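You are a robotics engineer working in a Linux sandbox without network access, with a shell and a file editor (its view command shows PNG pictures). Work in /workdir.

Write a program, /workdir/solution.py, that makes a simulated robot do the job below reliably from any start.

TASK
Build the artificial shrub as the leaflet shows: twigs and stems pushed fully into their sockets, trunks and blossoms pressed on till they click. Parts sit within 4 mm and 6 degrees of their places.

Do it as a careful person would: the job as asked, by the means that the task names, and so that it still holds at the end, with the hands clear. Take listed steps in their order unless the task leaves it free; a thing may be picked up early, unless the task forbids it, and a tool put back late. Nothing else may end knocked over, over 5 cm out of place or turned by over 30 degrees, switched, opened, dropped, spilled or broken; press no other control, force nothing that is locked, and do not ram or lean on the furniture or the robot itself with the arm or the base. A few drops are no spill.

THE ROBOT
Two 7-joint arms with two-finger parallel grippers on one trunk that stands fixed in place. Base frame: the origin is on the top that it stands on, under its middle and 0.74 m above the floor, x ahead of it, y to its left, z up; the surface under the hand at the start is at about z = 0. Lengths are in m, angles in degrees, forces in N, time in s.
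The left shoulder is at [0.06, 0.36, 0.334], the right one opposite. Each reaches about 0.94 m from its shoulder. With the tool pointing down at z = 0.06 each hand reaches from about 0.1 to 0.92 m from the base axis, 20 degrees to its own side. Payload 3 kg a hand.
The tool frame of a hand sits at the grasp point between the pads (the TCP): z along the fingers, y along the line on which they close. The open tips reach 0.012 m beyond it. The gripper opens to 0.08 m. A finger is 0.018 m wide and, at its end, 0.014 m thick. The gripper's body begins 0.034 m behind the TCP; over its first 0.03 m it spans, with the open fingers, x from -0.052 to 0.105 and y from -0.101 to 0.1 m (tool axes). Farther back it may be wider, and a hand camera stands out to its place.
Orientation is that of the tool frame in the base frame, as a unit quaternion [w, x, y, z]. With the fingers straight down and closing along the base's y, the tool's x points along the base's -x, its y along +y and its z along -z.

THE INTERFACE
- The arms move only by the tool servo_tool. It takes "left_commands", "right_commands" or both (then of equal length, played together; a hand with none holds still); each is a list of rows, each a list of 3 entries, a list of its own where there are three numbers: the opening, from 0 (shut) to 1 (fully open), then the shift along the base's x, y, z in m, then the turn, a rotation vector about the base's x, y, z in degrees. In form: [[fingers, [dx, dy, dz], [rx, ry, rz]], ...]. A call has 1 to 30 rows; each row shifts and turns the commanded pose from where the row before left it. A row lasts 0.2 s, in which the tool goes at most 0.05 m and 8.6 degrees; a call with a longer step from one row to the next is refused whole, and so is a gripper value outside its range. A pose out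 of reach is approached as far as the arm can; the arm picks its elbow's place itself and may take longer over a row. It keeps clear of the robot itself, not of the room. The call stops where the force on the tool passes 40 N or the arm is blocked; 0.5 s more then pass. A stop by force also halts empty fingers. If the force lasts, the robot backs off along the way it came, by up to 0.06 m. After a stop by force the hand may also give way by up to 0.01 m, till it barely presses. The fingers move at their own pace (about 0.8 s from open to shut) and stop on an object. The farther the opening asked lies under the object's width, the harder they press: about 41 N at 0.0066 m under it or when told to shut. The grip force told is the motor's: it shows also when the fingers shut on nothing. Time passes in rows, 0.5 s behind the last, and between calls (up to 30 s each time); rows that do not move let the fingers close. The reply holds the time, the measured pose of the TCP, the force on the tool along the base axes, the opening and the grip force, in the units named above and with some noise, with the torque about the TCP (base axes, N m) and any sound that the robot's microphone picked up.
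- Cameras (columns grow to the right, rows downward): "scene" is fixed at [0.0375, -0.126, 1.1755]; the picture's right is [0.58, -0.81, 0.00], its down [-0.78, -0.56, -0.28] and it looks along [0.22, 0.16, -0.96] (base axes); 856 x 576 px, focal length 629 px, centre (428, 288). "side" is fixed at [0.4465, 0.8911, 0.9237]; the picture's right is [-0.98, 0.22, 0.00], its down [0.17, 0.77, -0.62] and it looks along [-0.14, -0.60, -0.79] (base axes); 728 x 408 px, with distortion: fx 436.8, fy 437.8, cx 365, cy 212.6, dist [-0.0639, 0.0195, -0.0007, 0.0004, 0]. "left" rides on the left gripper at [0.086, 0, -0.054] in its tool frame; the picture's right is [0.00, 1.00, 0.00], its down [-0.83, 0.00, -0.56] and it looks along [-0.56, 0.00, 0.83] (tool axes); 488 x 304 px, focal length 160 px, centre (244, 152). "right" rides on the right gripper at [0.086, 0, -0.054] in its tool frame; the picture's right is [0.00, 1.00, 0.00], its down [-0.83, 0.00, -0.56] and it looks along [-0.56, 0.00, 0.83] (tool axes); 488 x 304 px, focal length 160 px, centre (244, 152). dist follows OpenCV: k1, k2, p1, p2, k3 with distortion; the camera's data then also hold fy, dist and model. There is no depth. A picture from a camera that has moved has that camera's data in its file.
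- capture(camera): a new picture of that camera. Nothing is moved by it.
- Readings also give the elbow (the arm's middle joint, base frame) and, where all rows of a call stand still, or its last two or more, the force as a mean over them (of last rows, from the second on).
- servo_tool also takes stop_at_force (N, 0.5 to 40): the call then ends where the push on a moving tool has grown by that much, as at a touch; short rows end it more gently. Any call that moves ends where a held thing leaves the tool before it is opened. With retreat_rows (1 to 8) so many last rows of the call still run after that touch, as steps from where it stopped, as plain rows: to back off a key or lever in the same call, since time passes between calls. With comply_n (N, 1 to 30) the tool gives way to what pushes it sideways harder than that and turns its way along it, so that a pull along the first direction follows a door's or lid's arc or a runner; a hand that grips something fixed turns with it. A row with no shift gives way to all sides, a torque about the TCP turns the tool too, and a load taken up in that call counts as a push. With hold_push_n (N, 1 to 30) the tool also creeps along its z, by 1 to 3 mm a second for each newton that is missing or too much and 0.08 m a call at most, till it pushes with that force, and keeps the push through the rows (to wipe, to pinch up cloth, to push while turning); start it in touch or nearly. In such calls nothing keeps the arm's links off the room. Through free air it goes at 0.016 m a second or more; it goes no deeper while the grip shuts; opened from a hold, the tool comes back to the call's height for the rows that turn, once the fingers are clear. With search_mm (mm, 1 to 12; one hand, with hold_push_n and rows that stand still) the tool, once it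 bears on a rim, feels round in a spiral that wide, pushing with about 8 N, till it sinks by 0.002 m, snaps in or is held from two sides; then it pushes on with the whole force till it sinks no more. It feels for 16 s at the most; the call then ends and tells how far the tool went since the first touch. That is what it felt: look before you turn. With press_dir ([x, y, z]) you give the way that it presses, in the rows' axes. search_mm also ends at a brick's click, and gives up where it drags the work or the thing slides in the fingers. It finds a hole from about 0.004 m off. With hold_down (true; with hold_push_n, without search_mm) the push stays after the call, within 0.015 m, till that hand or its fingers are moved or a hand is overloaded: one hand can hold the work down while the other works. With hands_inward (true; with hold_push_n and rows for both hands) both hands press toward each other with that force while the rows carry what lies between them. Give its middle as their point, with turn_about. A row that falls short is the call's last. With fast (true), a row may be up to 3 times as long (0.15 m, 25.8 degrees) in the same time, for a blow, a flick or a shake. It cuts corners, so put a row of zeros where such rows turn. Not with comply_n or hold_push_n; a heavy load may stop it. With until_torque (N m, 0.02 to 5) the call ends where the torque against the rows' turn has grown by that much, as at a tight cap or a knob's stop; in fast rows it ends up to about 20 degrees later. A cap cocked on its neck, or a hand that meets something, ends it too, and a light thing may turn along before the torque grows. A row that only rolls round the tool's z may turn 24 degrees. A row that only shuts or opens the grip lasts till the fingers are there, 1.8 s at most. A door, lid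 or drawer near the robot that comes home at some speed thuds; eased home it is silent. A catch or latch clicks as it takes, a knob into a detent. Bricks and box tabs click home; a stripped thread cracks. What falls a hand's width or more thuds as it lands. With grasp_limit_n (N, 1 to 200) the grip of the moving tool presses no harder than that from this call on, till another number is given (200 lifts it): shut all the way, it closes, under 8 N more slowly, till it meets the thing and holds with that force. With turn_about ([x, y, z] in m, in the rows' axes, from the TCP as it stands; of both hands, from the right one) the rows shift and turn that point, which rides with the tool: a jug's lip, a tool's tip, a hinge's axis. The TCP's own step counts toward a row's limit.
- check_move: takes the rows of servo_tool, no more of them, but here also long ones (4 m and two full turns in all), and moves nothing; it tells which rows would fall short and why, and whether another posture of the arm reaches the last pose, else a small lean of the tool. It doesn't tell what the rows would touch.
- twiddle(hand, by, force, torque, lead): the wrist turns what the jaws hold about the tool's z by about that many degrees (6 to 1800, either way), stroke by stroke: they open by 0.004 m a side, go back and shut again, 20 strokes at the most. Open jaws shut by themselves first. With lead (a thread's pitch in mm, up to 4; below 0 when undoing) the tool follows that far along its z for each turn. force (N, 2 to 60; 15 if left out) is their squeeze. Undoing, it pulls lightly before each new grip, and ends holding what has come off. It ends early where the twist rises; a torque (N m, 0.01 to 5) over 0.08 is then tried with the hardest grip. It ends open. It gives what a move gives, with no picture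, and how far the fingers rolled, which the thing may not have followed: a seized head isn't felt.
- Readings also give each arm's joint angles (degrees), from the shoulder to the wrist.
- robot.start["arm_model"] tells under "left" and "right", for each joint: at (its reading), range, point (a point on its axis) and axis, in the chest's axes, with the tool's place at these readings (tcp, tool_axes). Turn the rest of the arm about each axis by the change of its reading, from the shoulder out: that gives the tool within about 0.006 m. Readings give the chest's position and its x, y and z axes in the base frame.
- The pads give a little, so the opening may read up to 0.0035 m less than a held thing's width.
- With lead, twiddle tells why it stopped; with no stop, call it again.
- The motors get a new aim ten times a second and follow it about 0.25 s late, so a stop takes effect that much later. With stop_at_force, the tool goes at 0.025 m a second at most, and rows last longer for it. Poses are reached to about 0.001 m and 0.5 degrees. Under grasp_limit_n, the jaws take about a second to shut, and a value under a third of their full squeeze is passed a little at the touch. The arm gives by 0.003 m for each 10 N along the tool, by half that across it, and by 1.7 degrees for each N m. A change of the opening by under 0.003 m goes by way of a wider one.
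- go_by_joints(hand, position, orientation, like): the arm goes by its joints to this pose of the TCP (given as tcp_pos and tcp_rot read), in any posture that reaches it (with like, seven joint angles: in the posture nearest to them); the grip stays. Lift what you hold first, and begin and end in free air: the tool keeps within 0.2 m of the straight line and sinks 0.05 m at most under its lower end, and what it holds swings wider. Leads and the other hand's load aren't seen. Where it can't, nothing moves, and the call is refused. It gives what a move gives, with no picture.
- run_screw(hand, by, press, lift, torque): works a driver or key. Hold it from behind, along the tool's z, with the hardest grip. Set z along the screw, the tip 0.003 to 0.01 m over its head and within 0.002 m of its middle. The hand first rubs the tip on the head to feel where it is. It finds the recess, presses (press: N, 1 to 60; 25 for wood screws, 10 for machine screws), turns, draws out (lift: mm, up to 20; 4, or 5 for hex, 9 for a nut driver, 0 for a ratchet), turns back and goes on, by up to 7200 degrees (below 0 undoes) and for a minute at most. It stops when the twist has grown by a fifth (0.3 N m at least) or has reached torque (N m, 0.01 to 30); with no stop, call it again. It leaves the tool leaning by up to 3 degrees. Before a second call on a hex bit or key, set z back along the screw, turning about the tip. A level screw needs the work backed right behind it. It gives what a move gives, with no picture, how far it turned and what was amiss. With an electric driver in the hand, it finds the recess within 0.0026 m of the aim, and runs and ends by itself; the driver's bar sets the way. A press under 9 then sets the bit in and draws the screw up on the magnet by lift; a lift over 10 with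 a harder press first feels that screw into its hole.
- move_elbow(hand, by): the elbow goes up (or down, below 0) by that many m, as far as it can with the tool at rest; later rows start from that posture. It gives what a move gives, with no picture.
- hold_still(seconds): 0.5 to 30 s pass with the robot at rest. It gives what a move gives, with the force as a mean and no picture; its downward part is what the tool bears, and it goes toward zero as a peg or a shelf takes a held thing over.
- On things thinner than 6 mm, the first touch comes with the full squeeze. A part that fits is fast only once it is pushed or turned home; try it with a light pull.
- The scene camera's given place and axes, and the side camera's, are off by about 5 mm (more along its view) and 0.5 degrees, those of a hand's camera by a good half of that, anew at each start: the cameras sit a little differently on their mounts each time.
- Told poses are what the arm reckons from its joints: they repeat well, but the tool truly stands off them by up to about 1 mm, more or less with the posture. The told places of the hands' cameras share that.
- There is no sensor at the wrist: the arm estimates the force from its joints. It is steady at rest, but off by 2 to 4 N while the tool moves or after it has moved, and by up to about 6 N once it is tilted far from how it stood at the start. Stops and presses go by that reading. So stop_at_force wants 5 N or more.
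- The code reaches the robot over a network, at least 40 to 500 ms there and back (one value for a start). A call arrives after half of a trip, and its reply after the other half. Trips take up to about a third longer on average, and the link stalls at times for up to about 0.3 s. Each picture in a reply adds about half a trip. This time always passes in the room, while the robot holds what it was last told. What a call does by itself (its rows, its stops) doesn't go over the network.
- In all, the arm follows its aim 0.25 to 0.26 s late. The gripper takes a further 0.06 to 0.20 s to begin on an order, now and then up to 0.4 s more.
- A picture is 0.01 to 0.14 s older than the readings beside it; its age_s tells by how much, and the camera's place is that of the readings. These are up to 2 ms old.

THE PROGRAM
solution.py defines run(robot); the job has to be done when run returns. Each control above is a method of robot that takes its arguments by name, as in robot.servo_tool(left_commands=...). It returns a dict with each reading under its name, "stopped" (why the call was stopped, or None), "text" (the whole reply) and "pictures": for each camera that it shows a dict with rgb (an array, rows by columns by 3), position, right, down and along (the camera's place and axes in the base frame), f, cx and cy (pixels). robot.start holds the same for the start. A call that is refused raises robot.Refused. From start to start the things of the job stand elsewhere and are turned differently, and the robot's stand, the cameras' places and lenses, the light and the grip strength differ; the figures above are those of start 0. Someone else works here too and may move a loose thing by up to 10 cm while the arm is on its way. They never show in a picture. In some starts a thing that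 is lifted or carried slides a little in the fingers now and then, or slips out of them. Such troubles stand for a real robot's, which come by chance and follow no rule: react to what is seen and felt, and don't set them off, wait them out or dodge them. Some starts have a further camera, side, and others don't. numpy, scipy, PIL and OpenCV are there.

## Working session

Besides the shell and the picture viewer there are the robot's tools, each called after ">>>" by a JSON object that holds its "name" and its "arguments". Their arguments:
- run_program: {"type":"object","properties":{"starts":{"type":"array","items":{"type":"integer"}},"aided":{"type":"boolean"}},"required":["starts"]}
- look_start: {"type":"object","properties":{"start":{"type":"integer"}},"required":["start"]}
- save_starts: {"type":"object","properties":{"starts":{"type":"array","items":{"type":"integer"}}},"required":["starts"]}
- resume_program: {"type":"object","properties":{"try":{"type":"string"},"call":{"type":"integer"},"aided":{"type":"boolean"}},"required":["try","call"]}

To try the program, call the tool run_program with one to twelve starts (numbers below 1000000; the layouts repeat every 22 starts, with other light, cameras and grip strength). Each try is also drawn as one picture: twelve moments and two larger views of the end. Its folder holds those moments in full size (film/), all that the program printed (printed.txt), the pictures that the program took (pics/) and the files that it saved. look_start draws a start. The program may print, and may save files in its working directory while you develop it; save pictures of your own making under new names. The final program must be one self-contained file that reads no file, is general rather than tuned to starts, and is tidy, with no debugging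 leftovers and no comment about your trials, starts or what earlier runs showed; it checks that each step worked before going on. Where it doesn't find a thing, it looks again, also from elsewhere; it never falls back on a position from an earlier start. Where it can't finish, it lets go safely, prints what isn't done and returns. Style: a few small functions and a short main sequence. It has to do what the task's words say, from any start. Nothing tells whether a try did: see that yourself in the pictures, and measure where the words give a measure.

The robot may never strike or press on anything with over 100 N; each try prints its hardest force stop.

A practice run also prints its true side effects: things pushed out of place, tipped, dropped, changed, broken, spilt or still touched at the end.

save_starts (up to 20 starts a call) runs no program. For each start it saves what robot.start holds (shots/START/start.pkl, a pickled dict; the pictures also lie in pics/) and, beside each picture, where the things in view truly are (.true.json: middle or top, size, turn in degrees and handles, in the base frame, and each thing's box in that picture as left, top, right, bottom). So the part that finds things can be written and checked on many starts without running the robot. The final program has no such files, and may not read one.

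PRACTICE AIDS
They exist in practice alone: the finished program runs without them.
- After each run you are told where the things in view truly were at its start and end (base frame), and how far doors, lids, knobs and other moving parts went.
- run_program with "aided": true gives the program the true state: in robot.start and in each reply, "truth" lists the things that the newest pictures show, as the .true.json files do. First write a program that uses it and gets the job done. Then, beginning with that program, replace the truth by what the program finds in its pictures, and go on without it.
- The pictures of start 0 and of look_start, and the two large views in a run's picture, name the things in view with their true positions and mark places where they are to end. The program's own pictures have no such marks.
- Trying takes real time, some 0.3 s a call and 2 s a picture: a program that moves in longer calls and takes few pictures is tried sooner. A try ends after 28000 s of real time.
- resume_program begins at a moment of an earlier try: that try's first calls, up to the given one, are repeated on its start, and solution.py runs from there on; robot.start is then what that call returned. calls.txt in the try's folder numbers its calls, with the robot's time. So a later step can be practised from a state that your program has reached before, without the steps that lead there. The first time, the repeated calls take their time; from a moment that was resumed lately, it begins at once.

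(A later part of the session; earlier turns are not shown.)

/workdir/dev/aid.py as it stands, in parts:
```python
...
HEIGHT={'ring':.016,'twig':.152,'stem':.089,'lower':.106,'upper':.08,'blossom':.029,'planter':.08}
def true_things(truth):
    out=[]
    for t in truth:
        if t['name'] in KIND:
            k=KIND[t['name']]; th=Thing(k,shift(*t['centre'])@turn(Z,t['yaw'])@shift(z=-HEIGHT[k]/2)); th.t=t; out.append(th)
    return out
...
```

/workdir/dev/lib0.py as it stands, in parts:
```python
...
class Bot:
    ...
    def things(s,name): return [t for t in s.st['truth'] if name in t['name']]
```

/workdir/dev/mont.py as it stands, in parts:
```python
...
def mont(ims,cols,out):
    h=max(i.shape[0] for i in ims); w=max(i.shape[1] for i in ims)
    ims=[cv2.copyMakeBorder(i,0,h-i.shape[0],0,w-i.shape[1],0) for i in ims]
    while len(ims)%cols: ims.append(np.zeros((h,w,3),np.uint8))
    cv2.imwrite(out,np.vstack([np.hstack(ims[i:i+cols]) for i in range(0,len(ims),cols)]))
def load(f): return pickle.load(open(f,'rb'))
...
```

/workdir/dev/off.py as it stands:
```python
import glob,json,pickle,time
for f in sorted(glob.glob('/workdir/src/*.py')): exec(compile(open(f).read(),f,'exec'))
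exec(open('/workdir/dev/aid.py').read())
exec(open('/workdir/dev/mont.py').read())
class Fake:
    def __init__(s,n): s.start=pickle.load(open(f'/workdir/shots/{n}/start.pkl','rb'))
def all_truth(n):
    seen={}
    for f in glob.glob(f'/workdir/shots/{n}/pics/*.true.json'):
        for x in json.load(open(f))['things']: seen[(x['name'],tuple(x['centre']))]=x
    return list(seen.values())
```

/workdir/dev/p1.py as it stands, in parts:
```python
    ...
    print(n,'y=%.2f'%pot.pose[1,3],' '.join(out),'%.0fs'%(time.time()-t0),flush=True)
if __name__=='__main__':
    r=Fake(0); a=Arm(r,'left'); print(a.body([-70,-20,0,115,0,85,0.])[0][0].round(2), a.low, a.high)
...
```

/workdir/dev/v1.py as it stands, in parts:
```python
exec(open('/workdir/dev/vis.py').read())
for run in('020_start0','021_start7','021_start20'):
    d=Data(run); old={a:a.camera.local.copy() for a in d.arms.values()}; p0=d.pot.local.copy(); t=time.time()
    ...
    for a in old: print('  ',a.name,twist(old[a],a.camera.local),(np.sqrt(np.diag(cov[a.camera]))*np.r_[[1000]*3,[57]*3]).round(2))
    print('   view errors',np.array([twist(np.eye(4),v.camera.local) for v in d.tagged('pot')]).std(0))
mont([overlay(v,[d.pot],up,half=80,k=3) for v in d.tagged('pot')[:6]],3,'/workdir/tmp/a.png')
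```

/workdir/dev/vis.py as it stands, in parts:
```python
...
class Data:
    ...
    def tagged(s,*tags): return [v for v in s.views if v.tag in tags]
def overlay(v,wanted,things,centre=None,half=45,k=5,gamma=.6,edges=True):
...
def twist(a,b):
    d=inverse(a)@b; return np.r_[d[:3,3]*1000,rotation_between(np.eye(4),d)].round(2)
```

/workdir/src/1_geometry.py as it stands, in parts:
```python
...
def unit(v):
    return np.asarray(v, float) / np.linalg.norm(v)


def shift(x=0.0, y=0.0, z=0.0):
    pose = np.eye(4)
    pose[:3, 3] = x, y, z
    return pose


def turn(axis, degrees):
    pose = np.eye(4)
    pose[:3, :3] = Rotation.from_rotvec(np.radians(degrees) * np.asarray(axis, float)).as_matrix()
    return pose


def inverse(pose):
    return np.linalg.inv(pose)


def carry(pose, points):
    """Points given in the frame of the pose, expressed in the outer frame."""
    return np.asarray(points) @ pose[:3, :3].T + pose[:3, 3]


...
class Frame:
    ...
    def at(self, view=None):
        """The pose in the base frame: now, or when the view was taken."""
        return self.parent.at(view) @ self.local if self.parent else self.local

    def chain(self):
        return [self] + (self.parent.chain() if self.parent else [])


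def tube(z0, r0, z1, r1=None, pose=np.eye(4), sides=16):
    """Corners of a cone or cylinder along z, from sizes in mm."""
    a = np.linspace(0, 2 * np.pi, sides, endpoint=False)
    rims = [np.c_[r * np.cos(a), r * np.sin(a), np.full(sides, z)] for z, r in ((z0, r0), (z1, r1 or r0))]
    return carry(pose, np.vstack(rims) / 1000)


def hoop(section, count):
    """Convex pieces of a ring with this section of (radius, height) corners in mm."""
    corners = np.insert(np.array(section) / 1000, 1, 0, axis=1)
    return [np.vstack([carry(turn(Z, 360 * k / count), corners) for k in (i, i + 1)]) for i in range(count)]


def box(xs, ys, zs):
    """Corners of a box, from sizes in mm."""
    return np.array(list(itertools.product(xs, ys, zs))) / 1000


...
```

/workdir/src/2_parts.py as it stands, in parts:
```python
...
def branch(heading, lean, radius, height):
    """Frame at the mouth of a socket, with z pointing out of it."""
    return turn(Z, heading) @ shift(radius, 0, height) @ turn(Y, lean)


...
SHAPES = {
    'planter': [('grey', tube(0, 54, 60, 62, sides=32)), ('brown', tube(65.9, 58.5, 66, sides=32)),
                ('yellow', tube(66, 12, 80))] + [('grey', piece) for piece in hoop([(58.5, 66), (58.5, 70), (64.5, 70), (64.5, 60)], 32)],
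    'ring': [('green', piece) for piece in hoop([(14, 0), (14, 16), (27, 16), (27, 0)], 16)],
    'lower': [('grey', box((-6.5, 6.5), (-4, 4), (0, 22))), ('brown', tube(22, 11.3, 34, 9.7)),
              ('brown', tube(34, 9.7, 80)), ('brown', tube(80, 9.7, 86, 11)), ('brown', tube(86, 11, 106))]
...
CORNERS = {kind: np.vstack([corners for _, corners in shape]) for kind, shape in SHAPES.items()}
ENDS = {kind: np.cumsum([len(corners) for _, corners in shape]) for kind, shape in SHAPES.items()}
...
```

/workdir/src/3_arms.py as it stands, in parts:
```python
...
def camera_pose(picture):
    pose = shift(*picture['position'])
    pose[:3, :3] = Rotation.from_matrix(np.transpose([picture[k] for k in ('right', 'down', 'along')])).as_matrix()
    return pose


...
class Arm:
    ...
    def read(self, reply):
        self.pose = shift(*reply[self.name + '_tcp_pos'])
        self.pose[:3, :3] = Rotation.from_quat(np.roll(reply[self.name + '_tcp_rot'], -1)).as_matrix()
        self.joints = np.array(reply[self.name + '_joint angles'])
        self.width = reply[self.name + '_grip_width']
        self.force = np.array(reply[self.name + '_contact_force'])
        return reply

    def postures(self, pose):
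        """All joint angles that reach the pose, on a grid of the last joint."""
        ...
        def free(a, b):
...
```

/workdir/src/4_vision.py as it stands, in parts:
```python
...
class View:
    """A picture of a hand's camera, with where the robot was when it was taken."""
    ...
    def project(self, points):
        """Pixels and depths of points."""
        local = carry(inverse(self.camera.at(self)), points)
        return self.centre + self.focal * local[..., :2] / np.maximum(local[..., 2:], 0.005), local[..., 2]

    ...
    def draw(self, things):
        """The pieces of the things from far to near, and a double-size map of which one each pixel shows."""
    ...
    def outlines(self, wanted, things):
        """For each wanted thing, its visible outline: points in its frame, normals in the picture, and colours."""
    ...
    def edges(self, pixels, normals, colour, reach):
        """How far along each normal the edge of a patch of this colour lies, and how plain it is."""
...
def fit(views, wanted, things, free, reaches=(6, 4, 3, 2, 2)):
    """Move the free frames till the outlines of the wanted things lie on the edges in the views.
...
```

View /workdir/tmp/a.png

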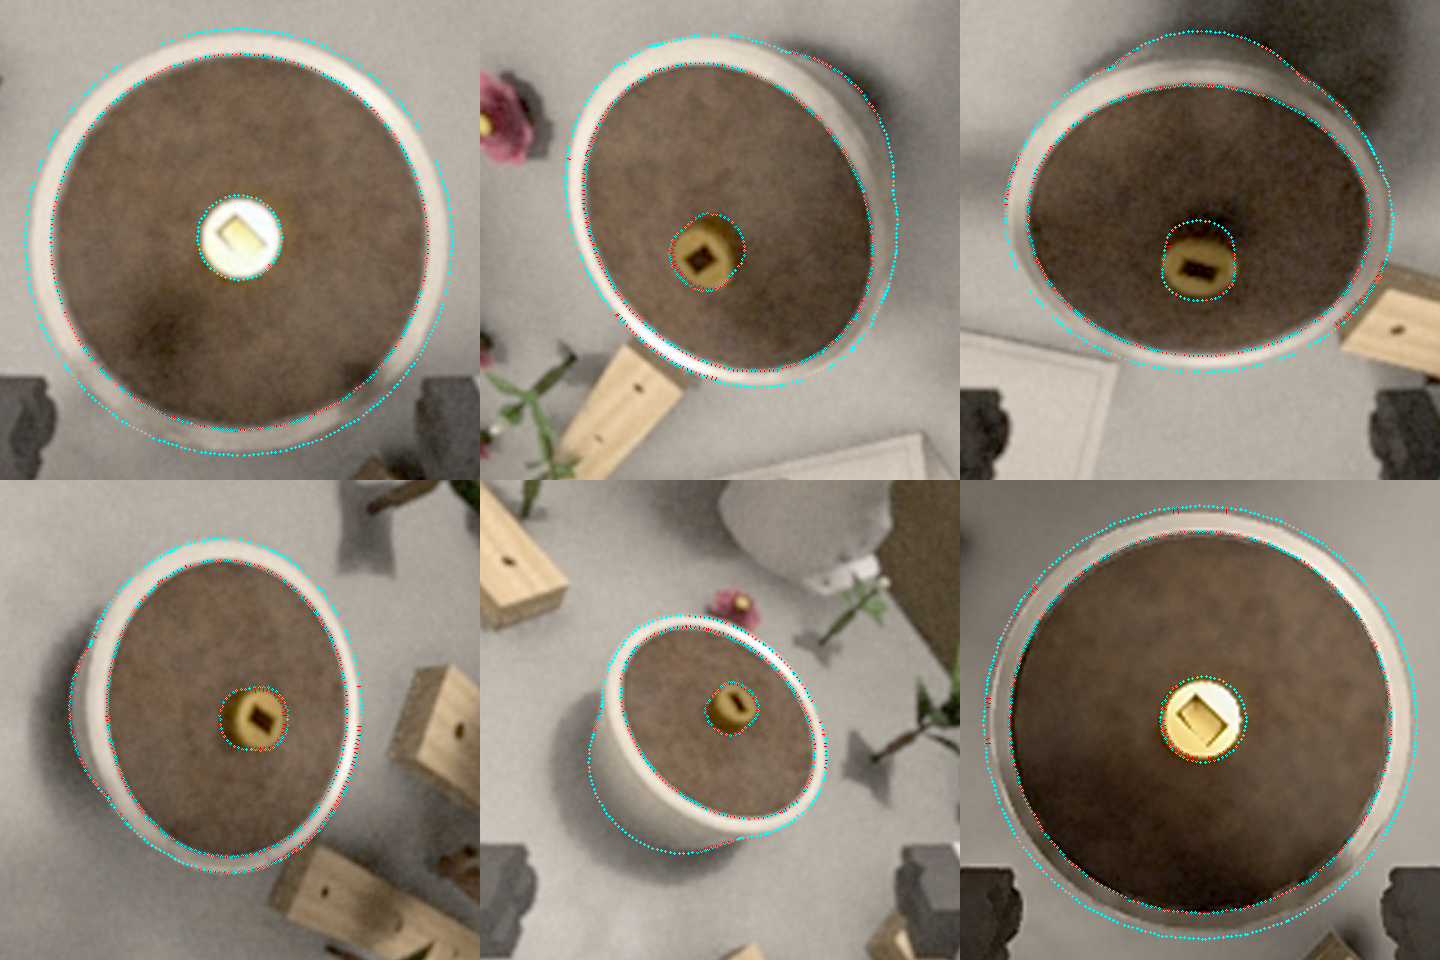

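```bash
cd /workdir
cat > dev/geo.py <<'E'
exec(open('/workdir/dev/vis.py').read())
import os,sys
def leaf2(heading,foot,tip,width,twist,bend):
    along=np.array([tip[0]-foot[0],0,tip[1]-foot[1]]); n=unit(np.cross(along,Y)); across=turn(unit(along),twist)[:3,1]*width/2
    o=[[foot[0],0,foot[1]]+t*along+side*w*across+n*bend*4*t*(1-t) for t,w in((0,.1),(.2,.7),(.45,1),(.7,.75),(1,.02)) for side in(-1,1)]
    return carry(turn(Z,heading),np.array(o)/1000)
P0=dict(pb=54,pt=62,ro=64.5,ri=60,zs=66,zl=60,br=12,zr=70,
 r0=20.5,ra=6.5,rb=8,rz=8,
 ltx=6.5,lty=4,lt=22,l1=11.3,l2=9.7,lz2=34,l3=9.7,lz3=80,l4=11,lz4=86,l5=11,ltop=106,la=63,lar=35,laz=54.8,lb=52,lbr=31,lbz=88,lsr=7.5,lsr0=7.5,
 utx=6,uty=4,ut=16,u1=10.5,u2=8.5,uz2=26,u3=7.5,u4=7.5,utop=80,ua=45,uar=29.2,uaz=47,usr=7.5,usr0=7.5,
 tp=4,tz1=18,ts=6,ts2=6,tz2=42,tz3=49,tr=2.5,
 sp=4,sz1=18,ss=6,ss2=6,sz2=42,sz3=49,sr=2.5,sz4=72,sz5=76,sc=5.2,sz6=79,spin=3.2,stop=89,
 bc0=12.5,bc1=12.5,bz1=12,b0=12,bz0=11,b1=22,bz2=15,b2=20,b3=11,bz3=25,by=5,by1=4,btop=29)
for i,(h,z0,r,z1) in enumerate([(0,48,38,72),(90,60,39,94),(0,75,38,116),(90,92,31,132),(0,108,17,151)]):
    for j in(0,1): P0.update({f't{i}{j}h':h+180*j,f't{i}{j}z0':z0,f't{i}{j}r':r,f't{i}{j}z1':z1,f't{i}{j}w':24,f't{i}{j}t':0,f't{i}{j}b':0})
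for j in range(4): P0.update({f'f{j}h':90*j,f'f{j}z0':52,f'f{j}r':35,f'f{j}z1':65,f'f{j}w':18,f'f{j}t':0,f'f{j}b':0})
def shapes(P):
    class p: pass
    p.__dict__; p=type('p',(),P)
    lm=[branch(h,p.la,p.lar/1e3,p.laz/1e3) for h in(0,180)]+[branch(h,p.lb,p.lbr/1e3,p.lbz/1e3) for h in(90,270)]
    um=[branch(h,p.ua,p.uar/1e3,p.uaz/1e3) for h in(0,180)]
    lf=lambda k:leaf2(P[k+'h'],(2,P[k+'z0']),(P[k+'r'],P[k+'z1']),P[k+'w'],P[k+'t'],P[k+'b'])
    return {'planter':[('grey',tube(0,p.pb,p.zl,p.pt,sides=32)),('brown',tube(p.zs-.1,p.ri,p.zs,sides=32)),('yellow',tube(p.zs,p.br,80))]+[('grey',c) for c in hoop([(p.ri,p.zs),(p.ri,p.zr),(p.ro,p.zr),(p.ro,p.zl)],32)],
     'ring':[('green',c) for c in hoop([(p.r0+p.ra*np.cos(a),p.rz+p.rb*np.sin(a)) for a in np.radians(np.arange(22.5,360,45))],16)],
     'lower':[('grey',box((-p.ltx,p.ltx),(-p.lty,p.lty),(0,p.lt))),('brown',tube(p.lt,p.l1,p.lz2,p.l2)),('brown',tube(p.lz2,p.l2,p.lz3,p.l3)),('brown',tube(p.lz3,p.l3,p.lz4,p.l4)),('brown',tube(p.lz4,p.l4,p.ltop,p.l5))]+[('brown',tube(-35,p.lsr0,0,p.lsr,pose=m)) for m in lm],
     'upper':[('grey',box((-p.utx,p.utx),(-p.uty,p.uty),(0,p.ut))),('brown',tube(p.ut,p.u1,p.uz2,p.u2)),('brown',tube(p.uz2,p.u2,55,p.u3)),('brown',tube(55,p.u3,p.utop,p.u4))]+[('brown',tube(-35,p.usr0,0,p.usr,pose=m)) for m in um],
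     'twig':[('brown',c) for c in(tube(0,p.tp,p.tz1),tube(p.tz1,p.ts,p.tz2,p.ts2),tube(p.tz2,p.ts2,p.tz3,p.tr),tube(p.tz3,p.tr,112))]+[('green',lf(f't{i}{j}')) for i in range(5) for j in(0,1)],
     'stem':[('green',c) for c in(tube(0,p.sp,p.sz1),tube(p.sz1,p.ss,p.sz2,p.ss2),tube(p.sz2,p.ss2,p.sz3,p.sr),tube(p.sz3,p.sr,p.sz4),tube(p.sz4,p.sr,p.sz5,p.sc),tube(p.sz5,p.sc,p.sz6))]+[('grey',tube(p.sz6,p.spin,p.stop))]+[('green',lf(f'f{j}')) for j in range(4)],
     'blossom':[('green',tube(0,p.bc0,p.bz1,p.bc1)),('pink',tube(p.bz0,p.b0,p.bz2,p.b1)),('pink',tube(p.bz2,p.b2,p.bz3,p.b3)),('yellow',tube(24,p.by,p.btop,p.by1))]}
def install(P):
    SHAPES.update(shapes(P))
    for k,sh in SHAPES.items(): CORNERS[k]=np.vstack([c for _,c in sh]); ENDS[k]=np.cumsum([len(c) for _,c in sh])
def add_old(d,run):
    for f in sorted(glob.glob(f'/workdir/runs/{run}/*.pkl')):
        p=load(f); st=p['state']
        for a in d.arms.values(): a.read(st)
        a=min(d.arms.values(),key=lambda a:np.linalg.norm(a.pose[:3,3]-p['position'])); p['truth']=st['truth']
        v=View(p,a,list(d.arms.values())); v.p=p; v.tag='old'; d.views.append(v)
def prepare(runs):
    ds=[]
    for run,old in runs:
        d=Data(run)
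        if old: add_old(d,old)
        d.things=true_things([t for t in {(t['name'],tuple(t['centre'])):t for v in d.views for t in v.p['truth']}.values() if t['centre'][0]<.72 and t['tilt']==0]); d.pot=[t for t in d.things if t.kind=='planter'][0]
        for v in d.views:
            here={(t['name'],tuple(t['centre'])) for t in v.p['truth']}; v.things=[t for t in d.things if (t.t['name'],tuple(t.t['centre'])) in here]
        ds.append(d)
    return ds
def calibrate(ds,P,keys,reaches):
    names=list(keys); G=len(names); gs=np.array([8 if k[-1] in'ht' and k[0] in 'tf' and k[1].isdigit() or k in('la','lb','ua') else 3 for k in names],float)
    for d in ds:
        if not hasattr(d,'free'):
            d.free={**{v.camera:(.4,.1) for v in d.views},**{a.camera:(4,.5) for a in d.arms.values()},**{t:((.3,.3,.05),(.01,.01,.3)) for t in d.things}}
            d.spread=np.concatenate([np.r_[np.ones(3)*mm/1000,np.ones(3)*np.radians(deg)] for mm,deg in d.free.values()]); d.moved=np.zeros(len(d.spread))
    for reach in reaches:
        install(P); base=dict(CORNERS); dC={k:np.zeros((G,)+base[k].shape) for k in base}
        for i,k in enumerate(names):
            s=shapes({**P,k:P[k]+.01})
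            for kind in base: dC[kind][i]=(np.vstack([c for _,c in s[kind]])-base[kind])/.01*gs[i]
        S=np.eye(G); b=-np.array([P[k]-P0[k] for k in names])/gs; keep=[]; tot={}
        for d in ds:
            slots={f:np.s_[6*i:6*i+6] for i,f in enumerate(d.free)}; n=len(d.spread); A=np.zeros((n+G,n+G)); g=np.zeros(n+G)
            for view in d.views:
                eye=view.camera.at(view)
                # index trick: carry corner number and fraction through the outline code
                pieces,labels=view.draw(view.things); 
                for thing,colour,ol in view.outlines(view.things,view.things):
                    points,normals=carry(thing.at(view),ol[:,:3]),ol[:,3:]; pixels,depth=view.project(points)
                    if depth.mean()>(.6 if thing.kind=='planter' else .3): continue
                    miss,w=view.edges(pixels,normals,colour,reach)
                    slope=np.c_[normals*view.focal,-(normals*(pixels-view.centre)).sum(1)]/depth[:,None]@eye[:3,:3].T
                    cols=[];vals=[]
                    for sign,start in((1,thing),(-1,view.camera)):
                        for f in start.chain():
                            if f in slots:
                                pose=f.at(view); cols+=list(range(n))[slots[f]]; vals.append(sign*np.hstack([slope@pose[:3,:3],np.cross(points-pose[:3,3],slope)@pose[:3,:3]])*d.spread[slots[f]])
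                    # geometry: find the hull side each point lies on
                    C=base[thing.kind]; ia,ib=[],[]
                    for _,th,c,corners,_ in pieces:
                        if th is thing and c==colour:
                            idx=np.abs(corners[:,None]-C).sum(2).argmin(1); ia+=list(idx); ib+=list(np.roll(idx,-1))
                    a,e=C[ia],C[ib]-C[ia]; t=np.clip(((ol[:,None,:3]-a)*e).sum(2)/((e*e).sum(1)+1e-15),0,1)
                    j=np.linalg.norm(ol[:,None,:3]-a-t[...,None]*e,axis=2).argmin(1); t=t[np.arange(len(j)),j]
                    D=dC[thing.kind][:,np.array(ia)[j]]*(1-t[:,None])+dC[thing.kind][:,np.array(ib)[j]]*t[:,None]
                    vals.append(np.einsum('gni,ni->ng',D,slope@thing.at(view)[:3,:3])); cols+=list(range(n,n+G))
                    J=np.hstack(vals); ww=w/(1+(miss/(.5*reach))**2)**2
                    A[np.ix_(cols,cols)]+=J.T*ww@J; g[cols]+=J.T*ww@miss
                    tot.setdefault(thing.kind+' '+colour,[]).append(np.c_[miss,w])
            Ai=np.linalg.inv(A[:n,:n]+np.eye(n)); gn=g[:n]-d.moved
            S+=A[n:,n:]-A[n:,:n]@Ai@A[:n,n:]; b+=g[n:]-A[n:,:n]@Ai@gn; keep.append((Ai,gn,A[:n,n:],slots))
        x=np.linalg.solve(S,b)
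        for k,v in zip(names,x*gs): P[k]+=v
        for d,(Ai,gn,B,slots) in zip(ds,keep):
            st=Ai@(gn-B@x); d.moved+=st
            for f,sl in slots.items():
                tw=(st*d.spread)[sl]; f.local=f.local@shift(*tw[:3])@turn(tw[3:],np.degrees(1))
    install(P); sd=np.sqrt(np.diag(np.linalg.inv(S)))*gs
    print(' '.join('%s:%.2f/%.2f'%(k,np.median(np.abs(v[v[:,1]>.5,0])),v[:,1].mean()) for k,v in ((k,np.vstack(v)) for k,v in tot.items())))
    return dict(zip(names,sd))
if __name__=='__main__':
    P=dict(P0); P['ri']=60.5; install(P)
    ds=prepare([('020_start0','005_start0'),('021_start7','005_start7'),('021_start20',None)])
    for d in ds: fit(d.tagged('pot','survey'),[d.pot],d.things,{a.camera:(4,.5) for a in d.arms.values()},(10,8,6,4,3))
    for d in ds:
        for v in d.views: v.camera.local=np.eye(4)
    t=time.time(); sd=calibrate(ds,P,[k for k in P if k not in('zr',)],(4,4,3,3,3,3,2,2,2,2,2,2)); print(time.time()-t)
    print(' '.join('%s=%.1f(%.1f)'%(k,P[k],sd[k]) for k in sd)); json.dump(P,open('/workdir/dev/geo.json','w'))
    for d in ds:
        for a in d.arms.values(): print(a.name,twist(inverse(a.pose)@a.pose@Arm(a.robot,a.name).camera.local,a.camera.local))
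        print('view errors',np.array([twist(np.eye(4),v.camera.local) for v in d.views]).std(0))
    for kind in('lower','upper','twig','stem','blossom','ring'):
        c=sorted([(v.project(t.at()[:3,3]+[0,0,HEIGHT[kind]/2])[1]-0.0002*np.median(v.image),i,j,k) for i,d in enumerate(ds) for j,v in enumerate(d.views) for k,t in enumerate(v.things) if t.kind==kind and np.abs(v.project(t.at()[:3,3]+[0,0,HEIGHT[kind]/2])[0]-[244,130]).max()<70 and v.project(t.at()[:3,3])[1]>.05])[:6]
        h={'twig':80,'lower':80,'upper':60,'stem':60}.get(kind,48)
        mont([overlay(ds[i].views[j],[ds[i].views[j].things[k]],ds[i].views[j].things,half=h,k=240//h) for _,i,j,k in c],3,f'/workdir/tmp/g_{kind}.png')
E
timeout 570 python3 dev/geo.py
```

```text
planter grey:0.23/0.57 planter brown:0.12/0.92 planter yellow:0.50/0.61 stem grey:0.29/0.64 stem green:0.18/0.83 blossom yellow:0.20/0.96 twig green:0.23/0.72 ring green:0.40/0.81 twig brown:0.16/0.82 upper grey:0.18/0.19 upper brown:0.17/0.88 blossom pink:0.57/0.75 blossom green:0.21/0.31 lower brown:0.10/0.71 lower grey:0.25/0.21
116.94480466842651
pb=54.9(0.0) pt=66.6(0.0) ro=66.7(0.0) ri=60.9(0.0) zs=68.7(0.0) zl=63.4(0.1) br=11.8(0.0) r0=21.5(0.0) ra=8.1(0.0) rb=9.7(0.0) rz=6.5(0.1) ltx=7.1(0.2) lty=3.3(0.3) lt=21.7(0.3) l1=11.9(0.1) l2=10.3(0.2) lz2=31.6(1.5) l3=9.6(0.1) lz3=80.5(0.8) l4=11.3(0.1) lz4=86.1(0.5) l5=11.3(0.1) ltop=105.5(0.2) la=62.4(0.4) lar=35.2(0.1) laz=54.5(0.2) lb=52.5(0.6) lbr=31.3(0.1) lbz=88.2(0.2) lsr=7.8(0.1) lsr0=6.8(0.1) utx=6.8(0.1) uty=4.2(0.2) ut=15.7(0.1) u1=10.3(0.1) u2=8.9(0.1) uz2=23.9(0.7) u3=7.8(0.0) u4=7.5(0.0) utop=79.7(0.1) ua=48.5(0.2) uar=29.6(0.0) uaz=50.4(0.1) usr=7.7(0.0) usr0=6.8(0.1) tp=3.8(0.0) tz1=21.8(0.1) ts=6.0(0.0) ts2=5.8(0.0) tz2=45.5(0.1) tz3=52.0(0.2) tr=2.7(0.0) sp=3.8(0.0)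 sz1=21.3(0.1) ss=5.9(0.0) ss2=5.8(0.0) sz2=45.2(0.1) sz3=51.6(0.2) sr=2.7(0.0) sz4=73.8(0.2) sz5=77.4(0.1) sc=5.5(0.0) sz6=79.3(0.1) spin=3.0(0.0) stop=88.0(0.1) bc0=11.4(0.1) bc1=11.0(0.2) bz1=14.6(0.4) b0=16.9(0.8) bz0=13.2(0.4) b1=22.7(0.0) bz2=17.2(0.1) b2=22.6(0.0) b3=16.3(0.2) bz3=24.1(0.2) by=0.2(0.4) by1=4.3(0.0) btop=26.5(0.1) t00h=-0.3(0.1) t00z0=53.9(0.1) t00r=38.7(0.1) t00z1=77.1(0.1) t00w=24.3(0.1) t00t=0.3(0.2) t00b=4.9(0.1) t01h=179.9(0.1) t01z0=53.9(0.1) t01r=38.6(0.1) t01z1=77.2(0.1) t01w=24.3(0.1) t01t=0.1(0.2) t01b=4.9(0.1) t10h=89.7(0.1) t10z0=65.9(0.1) t10r=39.5(0.1) t10z1=98.0(0.1) t10w=27.4(0.1) t10t=-0.4(0.2) t10b=5.4(0.1) t11h=270.0(0.1) t11z0=65.4(0.1) t11r=39.7(0.1) t11z1=98.0(0.1) t11w=27.5(0.1) t11t=-0.0(0.2) t11b=5.7(0.1) t20h=-0.2(0.1) t20z0=81.2(0.2) t20r=37.6(0.1) t20z1=119.4(0.1) t20w=28.7(0.1) t20t=-0.1(0.2) t20b=5.9(0.1) t21h=179.8(0.1) t21z0=80.9(0.2) t21r=37.7(0.1) t21z1=119.3(0.1) t21w=28.7(0.1) t21t=-0.2(0.2) t21b=6.1(0.1) t30h=89.8(0.2) t30z0=94.7(0.2) t30r=32.1(0.1) t30z1=135.3(0.1) t30w=27.7(0.1) t30t=-0.3(0.3) t30b=5.7(0.1) t31h=270.1(0.2) t31z0=94.8(0.2) t31r=32.3(0.1) t31z1=135.4(0.1) t31w=27.7(0.1) t31t=0.5(0.3) t31b=5.8(0.1) t40h=-0.4(0.3) t40z0=107.6(0.3) t40r=17.3(0.1) t40z1=153.3(0.1) t40w=25.4(0.1) t40t=-0.2(0.4) t40b=5.3(0.1) t41h=179.8(0.2) t41z0=107.9(0.3) t41r=17.5(0.1) t41z1=153.1(0.1) t41w=25.3(0.1) t41t=0.3(0.4) t41b=5.4(0.1) f0h=-0.0(0.2) f0z0=52.9(0.1) f0r=35.9(0.1) f0z1=62.6(0.1) f0w=20.1(0.1) f0t=0.2(0.3) f0b=3.7(0.1) f1h=90.1(0.2) f1z0=59.6(0.1) f1r=35.0(0.1) f1z1=65.6(0.1) f1w=18.9(0.1) f1t=-0.5(0.3) f1b=3.6(0.1) f2h=180.0(0.2) f2z0=53.0(0.1) f2r=36.0(0.1) f2z1=62.5(0.1) f2w=20.1(0.1) f2t=0.0(0.3) f2b=3.7(0.1) f3h=269.9(0.2) f3z0=59.6(0.1) f3r=34.7(0.1) f3z1=65.7(0.1) f3w=19.1(0.1) f3t=0.5(0.3) f3b=3.5(0.1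)
left [ 1.29  2.16  3.37  0.07  0.24 -0.28]
right [-0.47  0.75 -5.36 -0.04  0.02  0.07]
view errors [0.2073 0.1693 0.2415 0.0526 0.0475 0.0552]
left [-1.    1.36  2.56  0.07  0.23  0.14]
right [ 1.22  2.39 -0.13  0.11 -0.24 -0.01]
view errors [0.1668 0.1406 0.205  0.0565 0.0485 0.0674]
left [ 4.98  1.94 -3.26  0.1  -0.14 -0.11]
right [ 0.06 -1.21 -1.92  0.34 -0.36  0.35]
view errors [0.3606 0.4645 0.5003 0.1128 0.074  0.0853]
```

```bash
cd /workdir && python3 - <<'E'
import cv2,numpy as np
a=[cv2.imread(f'tmp/g_{k}.png') for k in('lower','upper','blossom')]
cv2.imwrite('tmp/a.png',np.vstack([x[:480] for x in a]))
a=[cv2.imread(f'tmp/g_{k}.png') for k in('twig','stem','ring')]
cv2.imwrite('tmp/b.png',np.vstack([x[:480] for x in a]))
E
```

```text
(no output)
```

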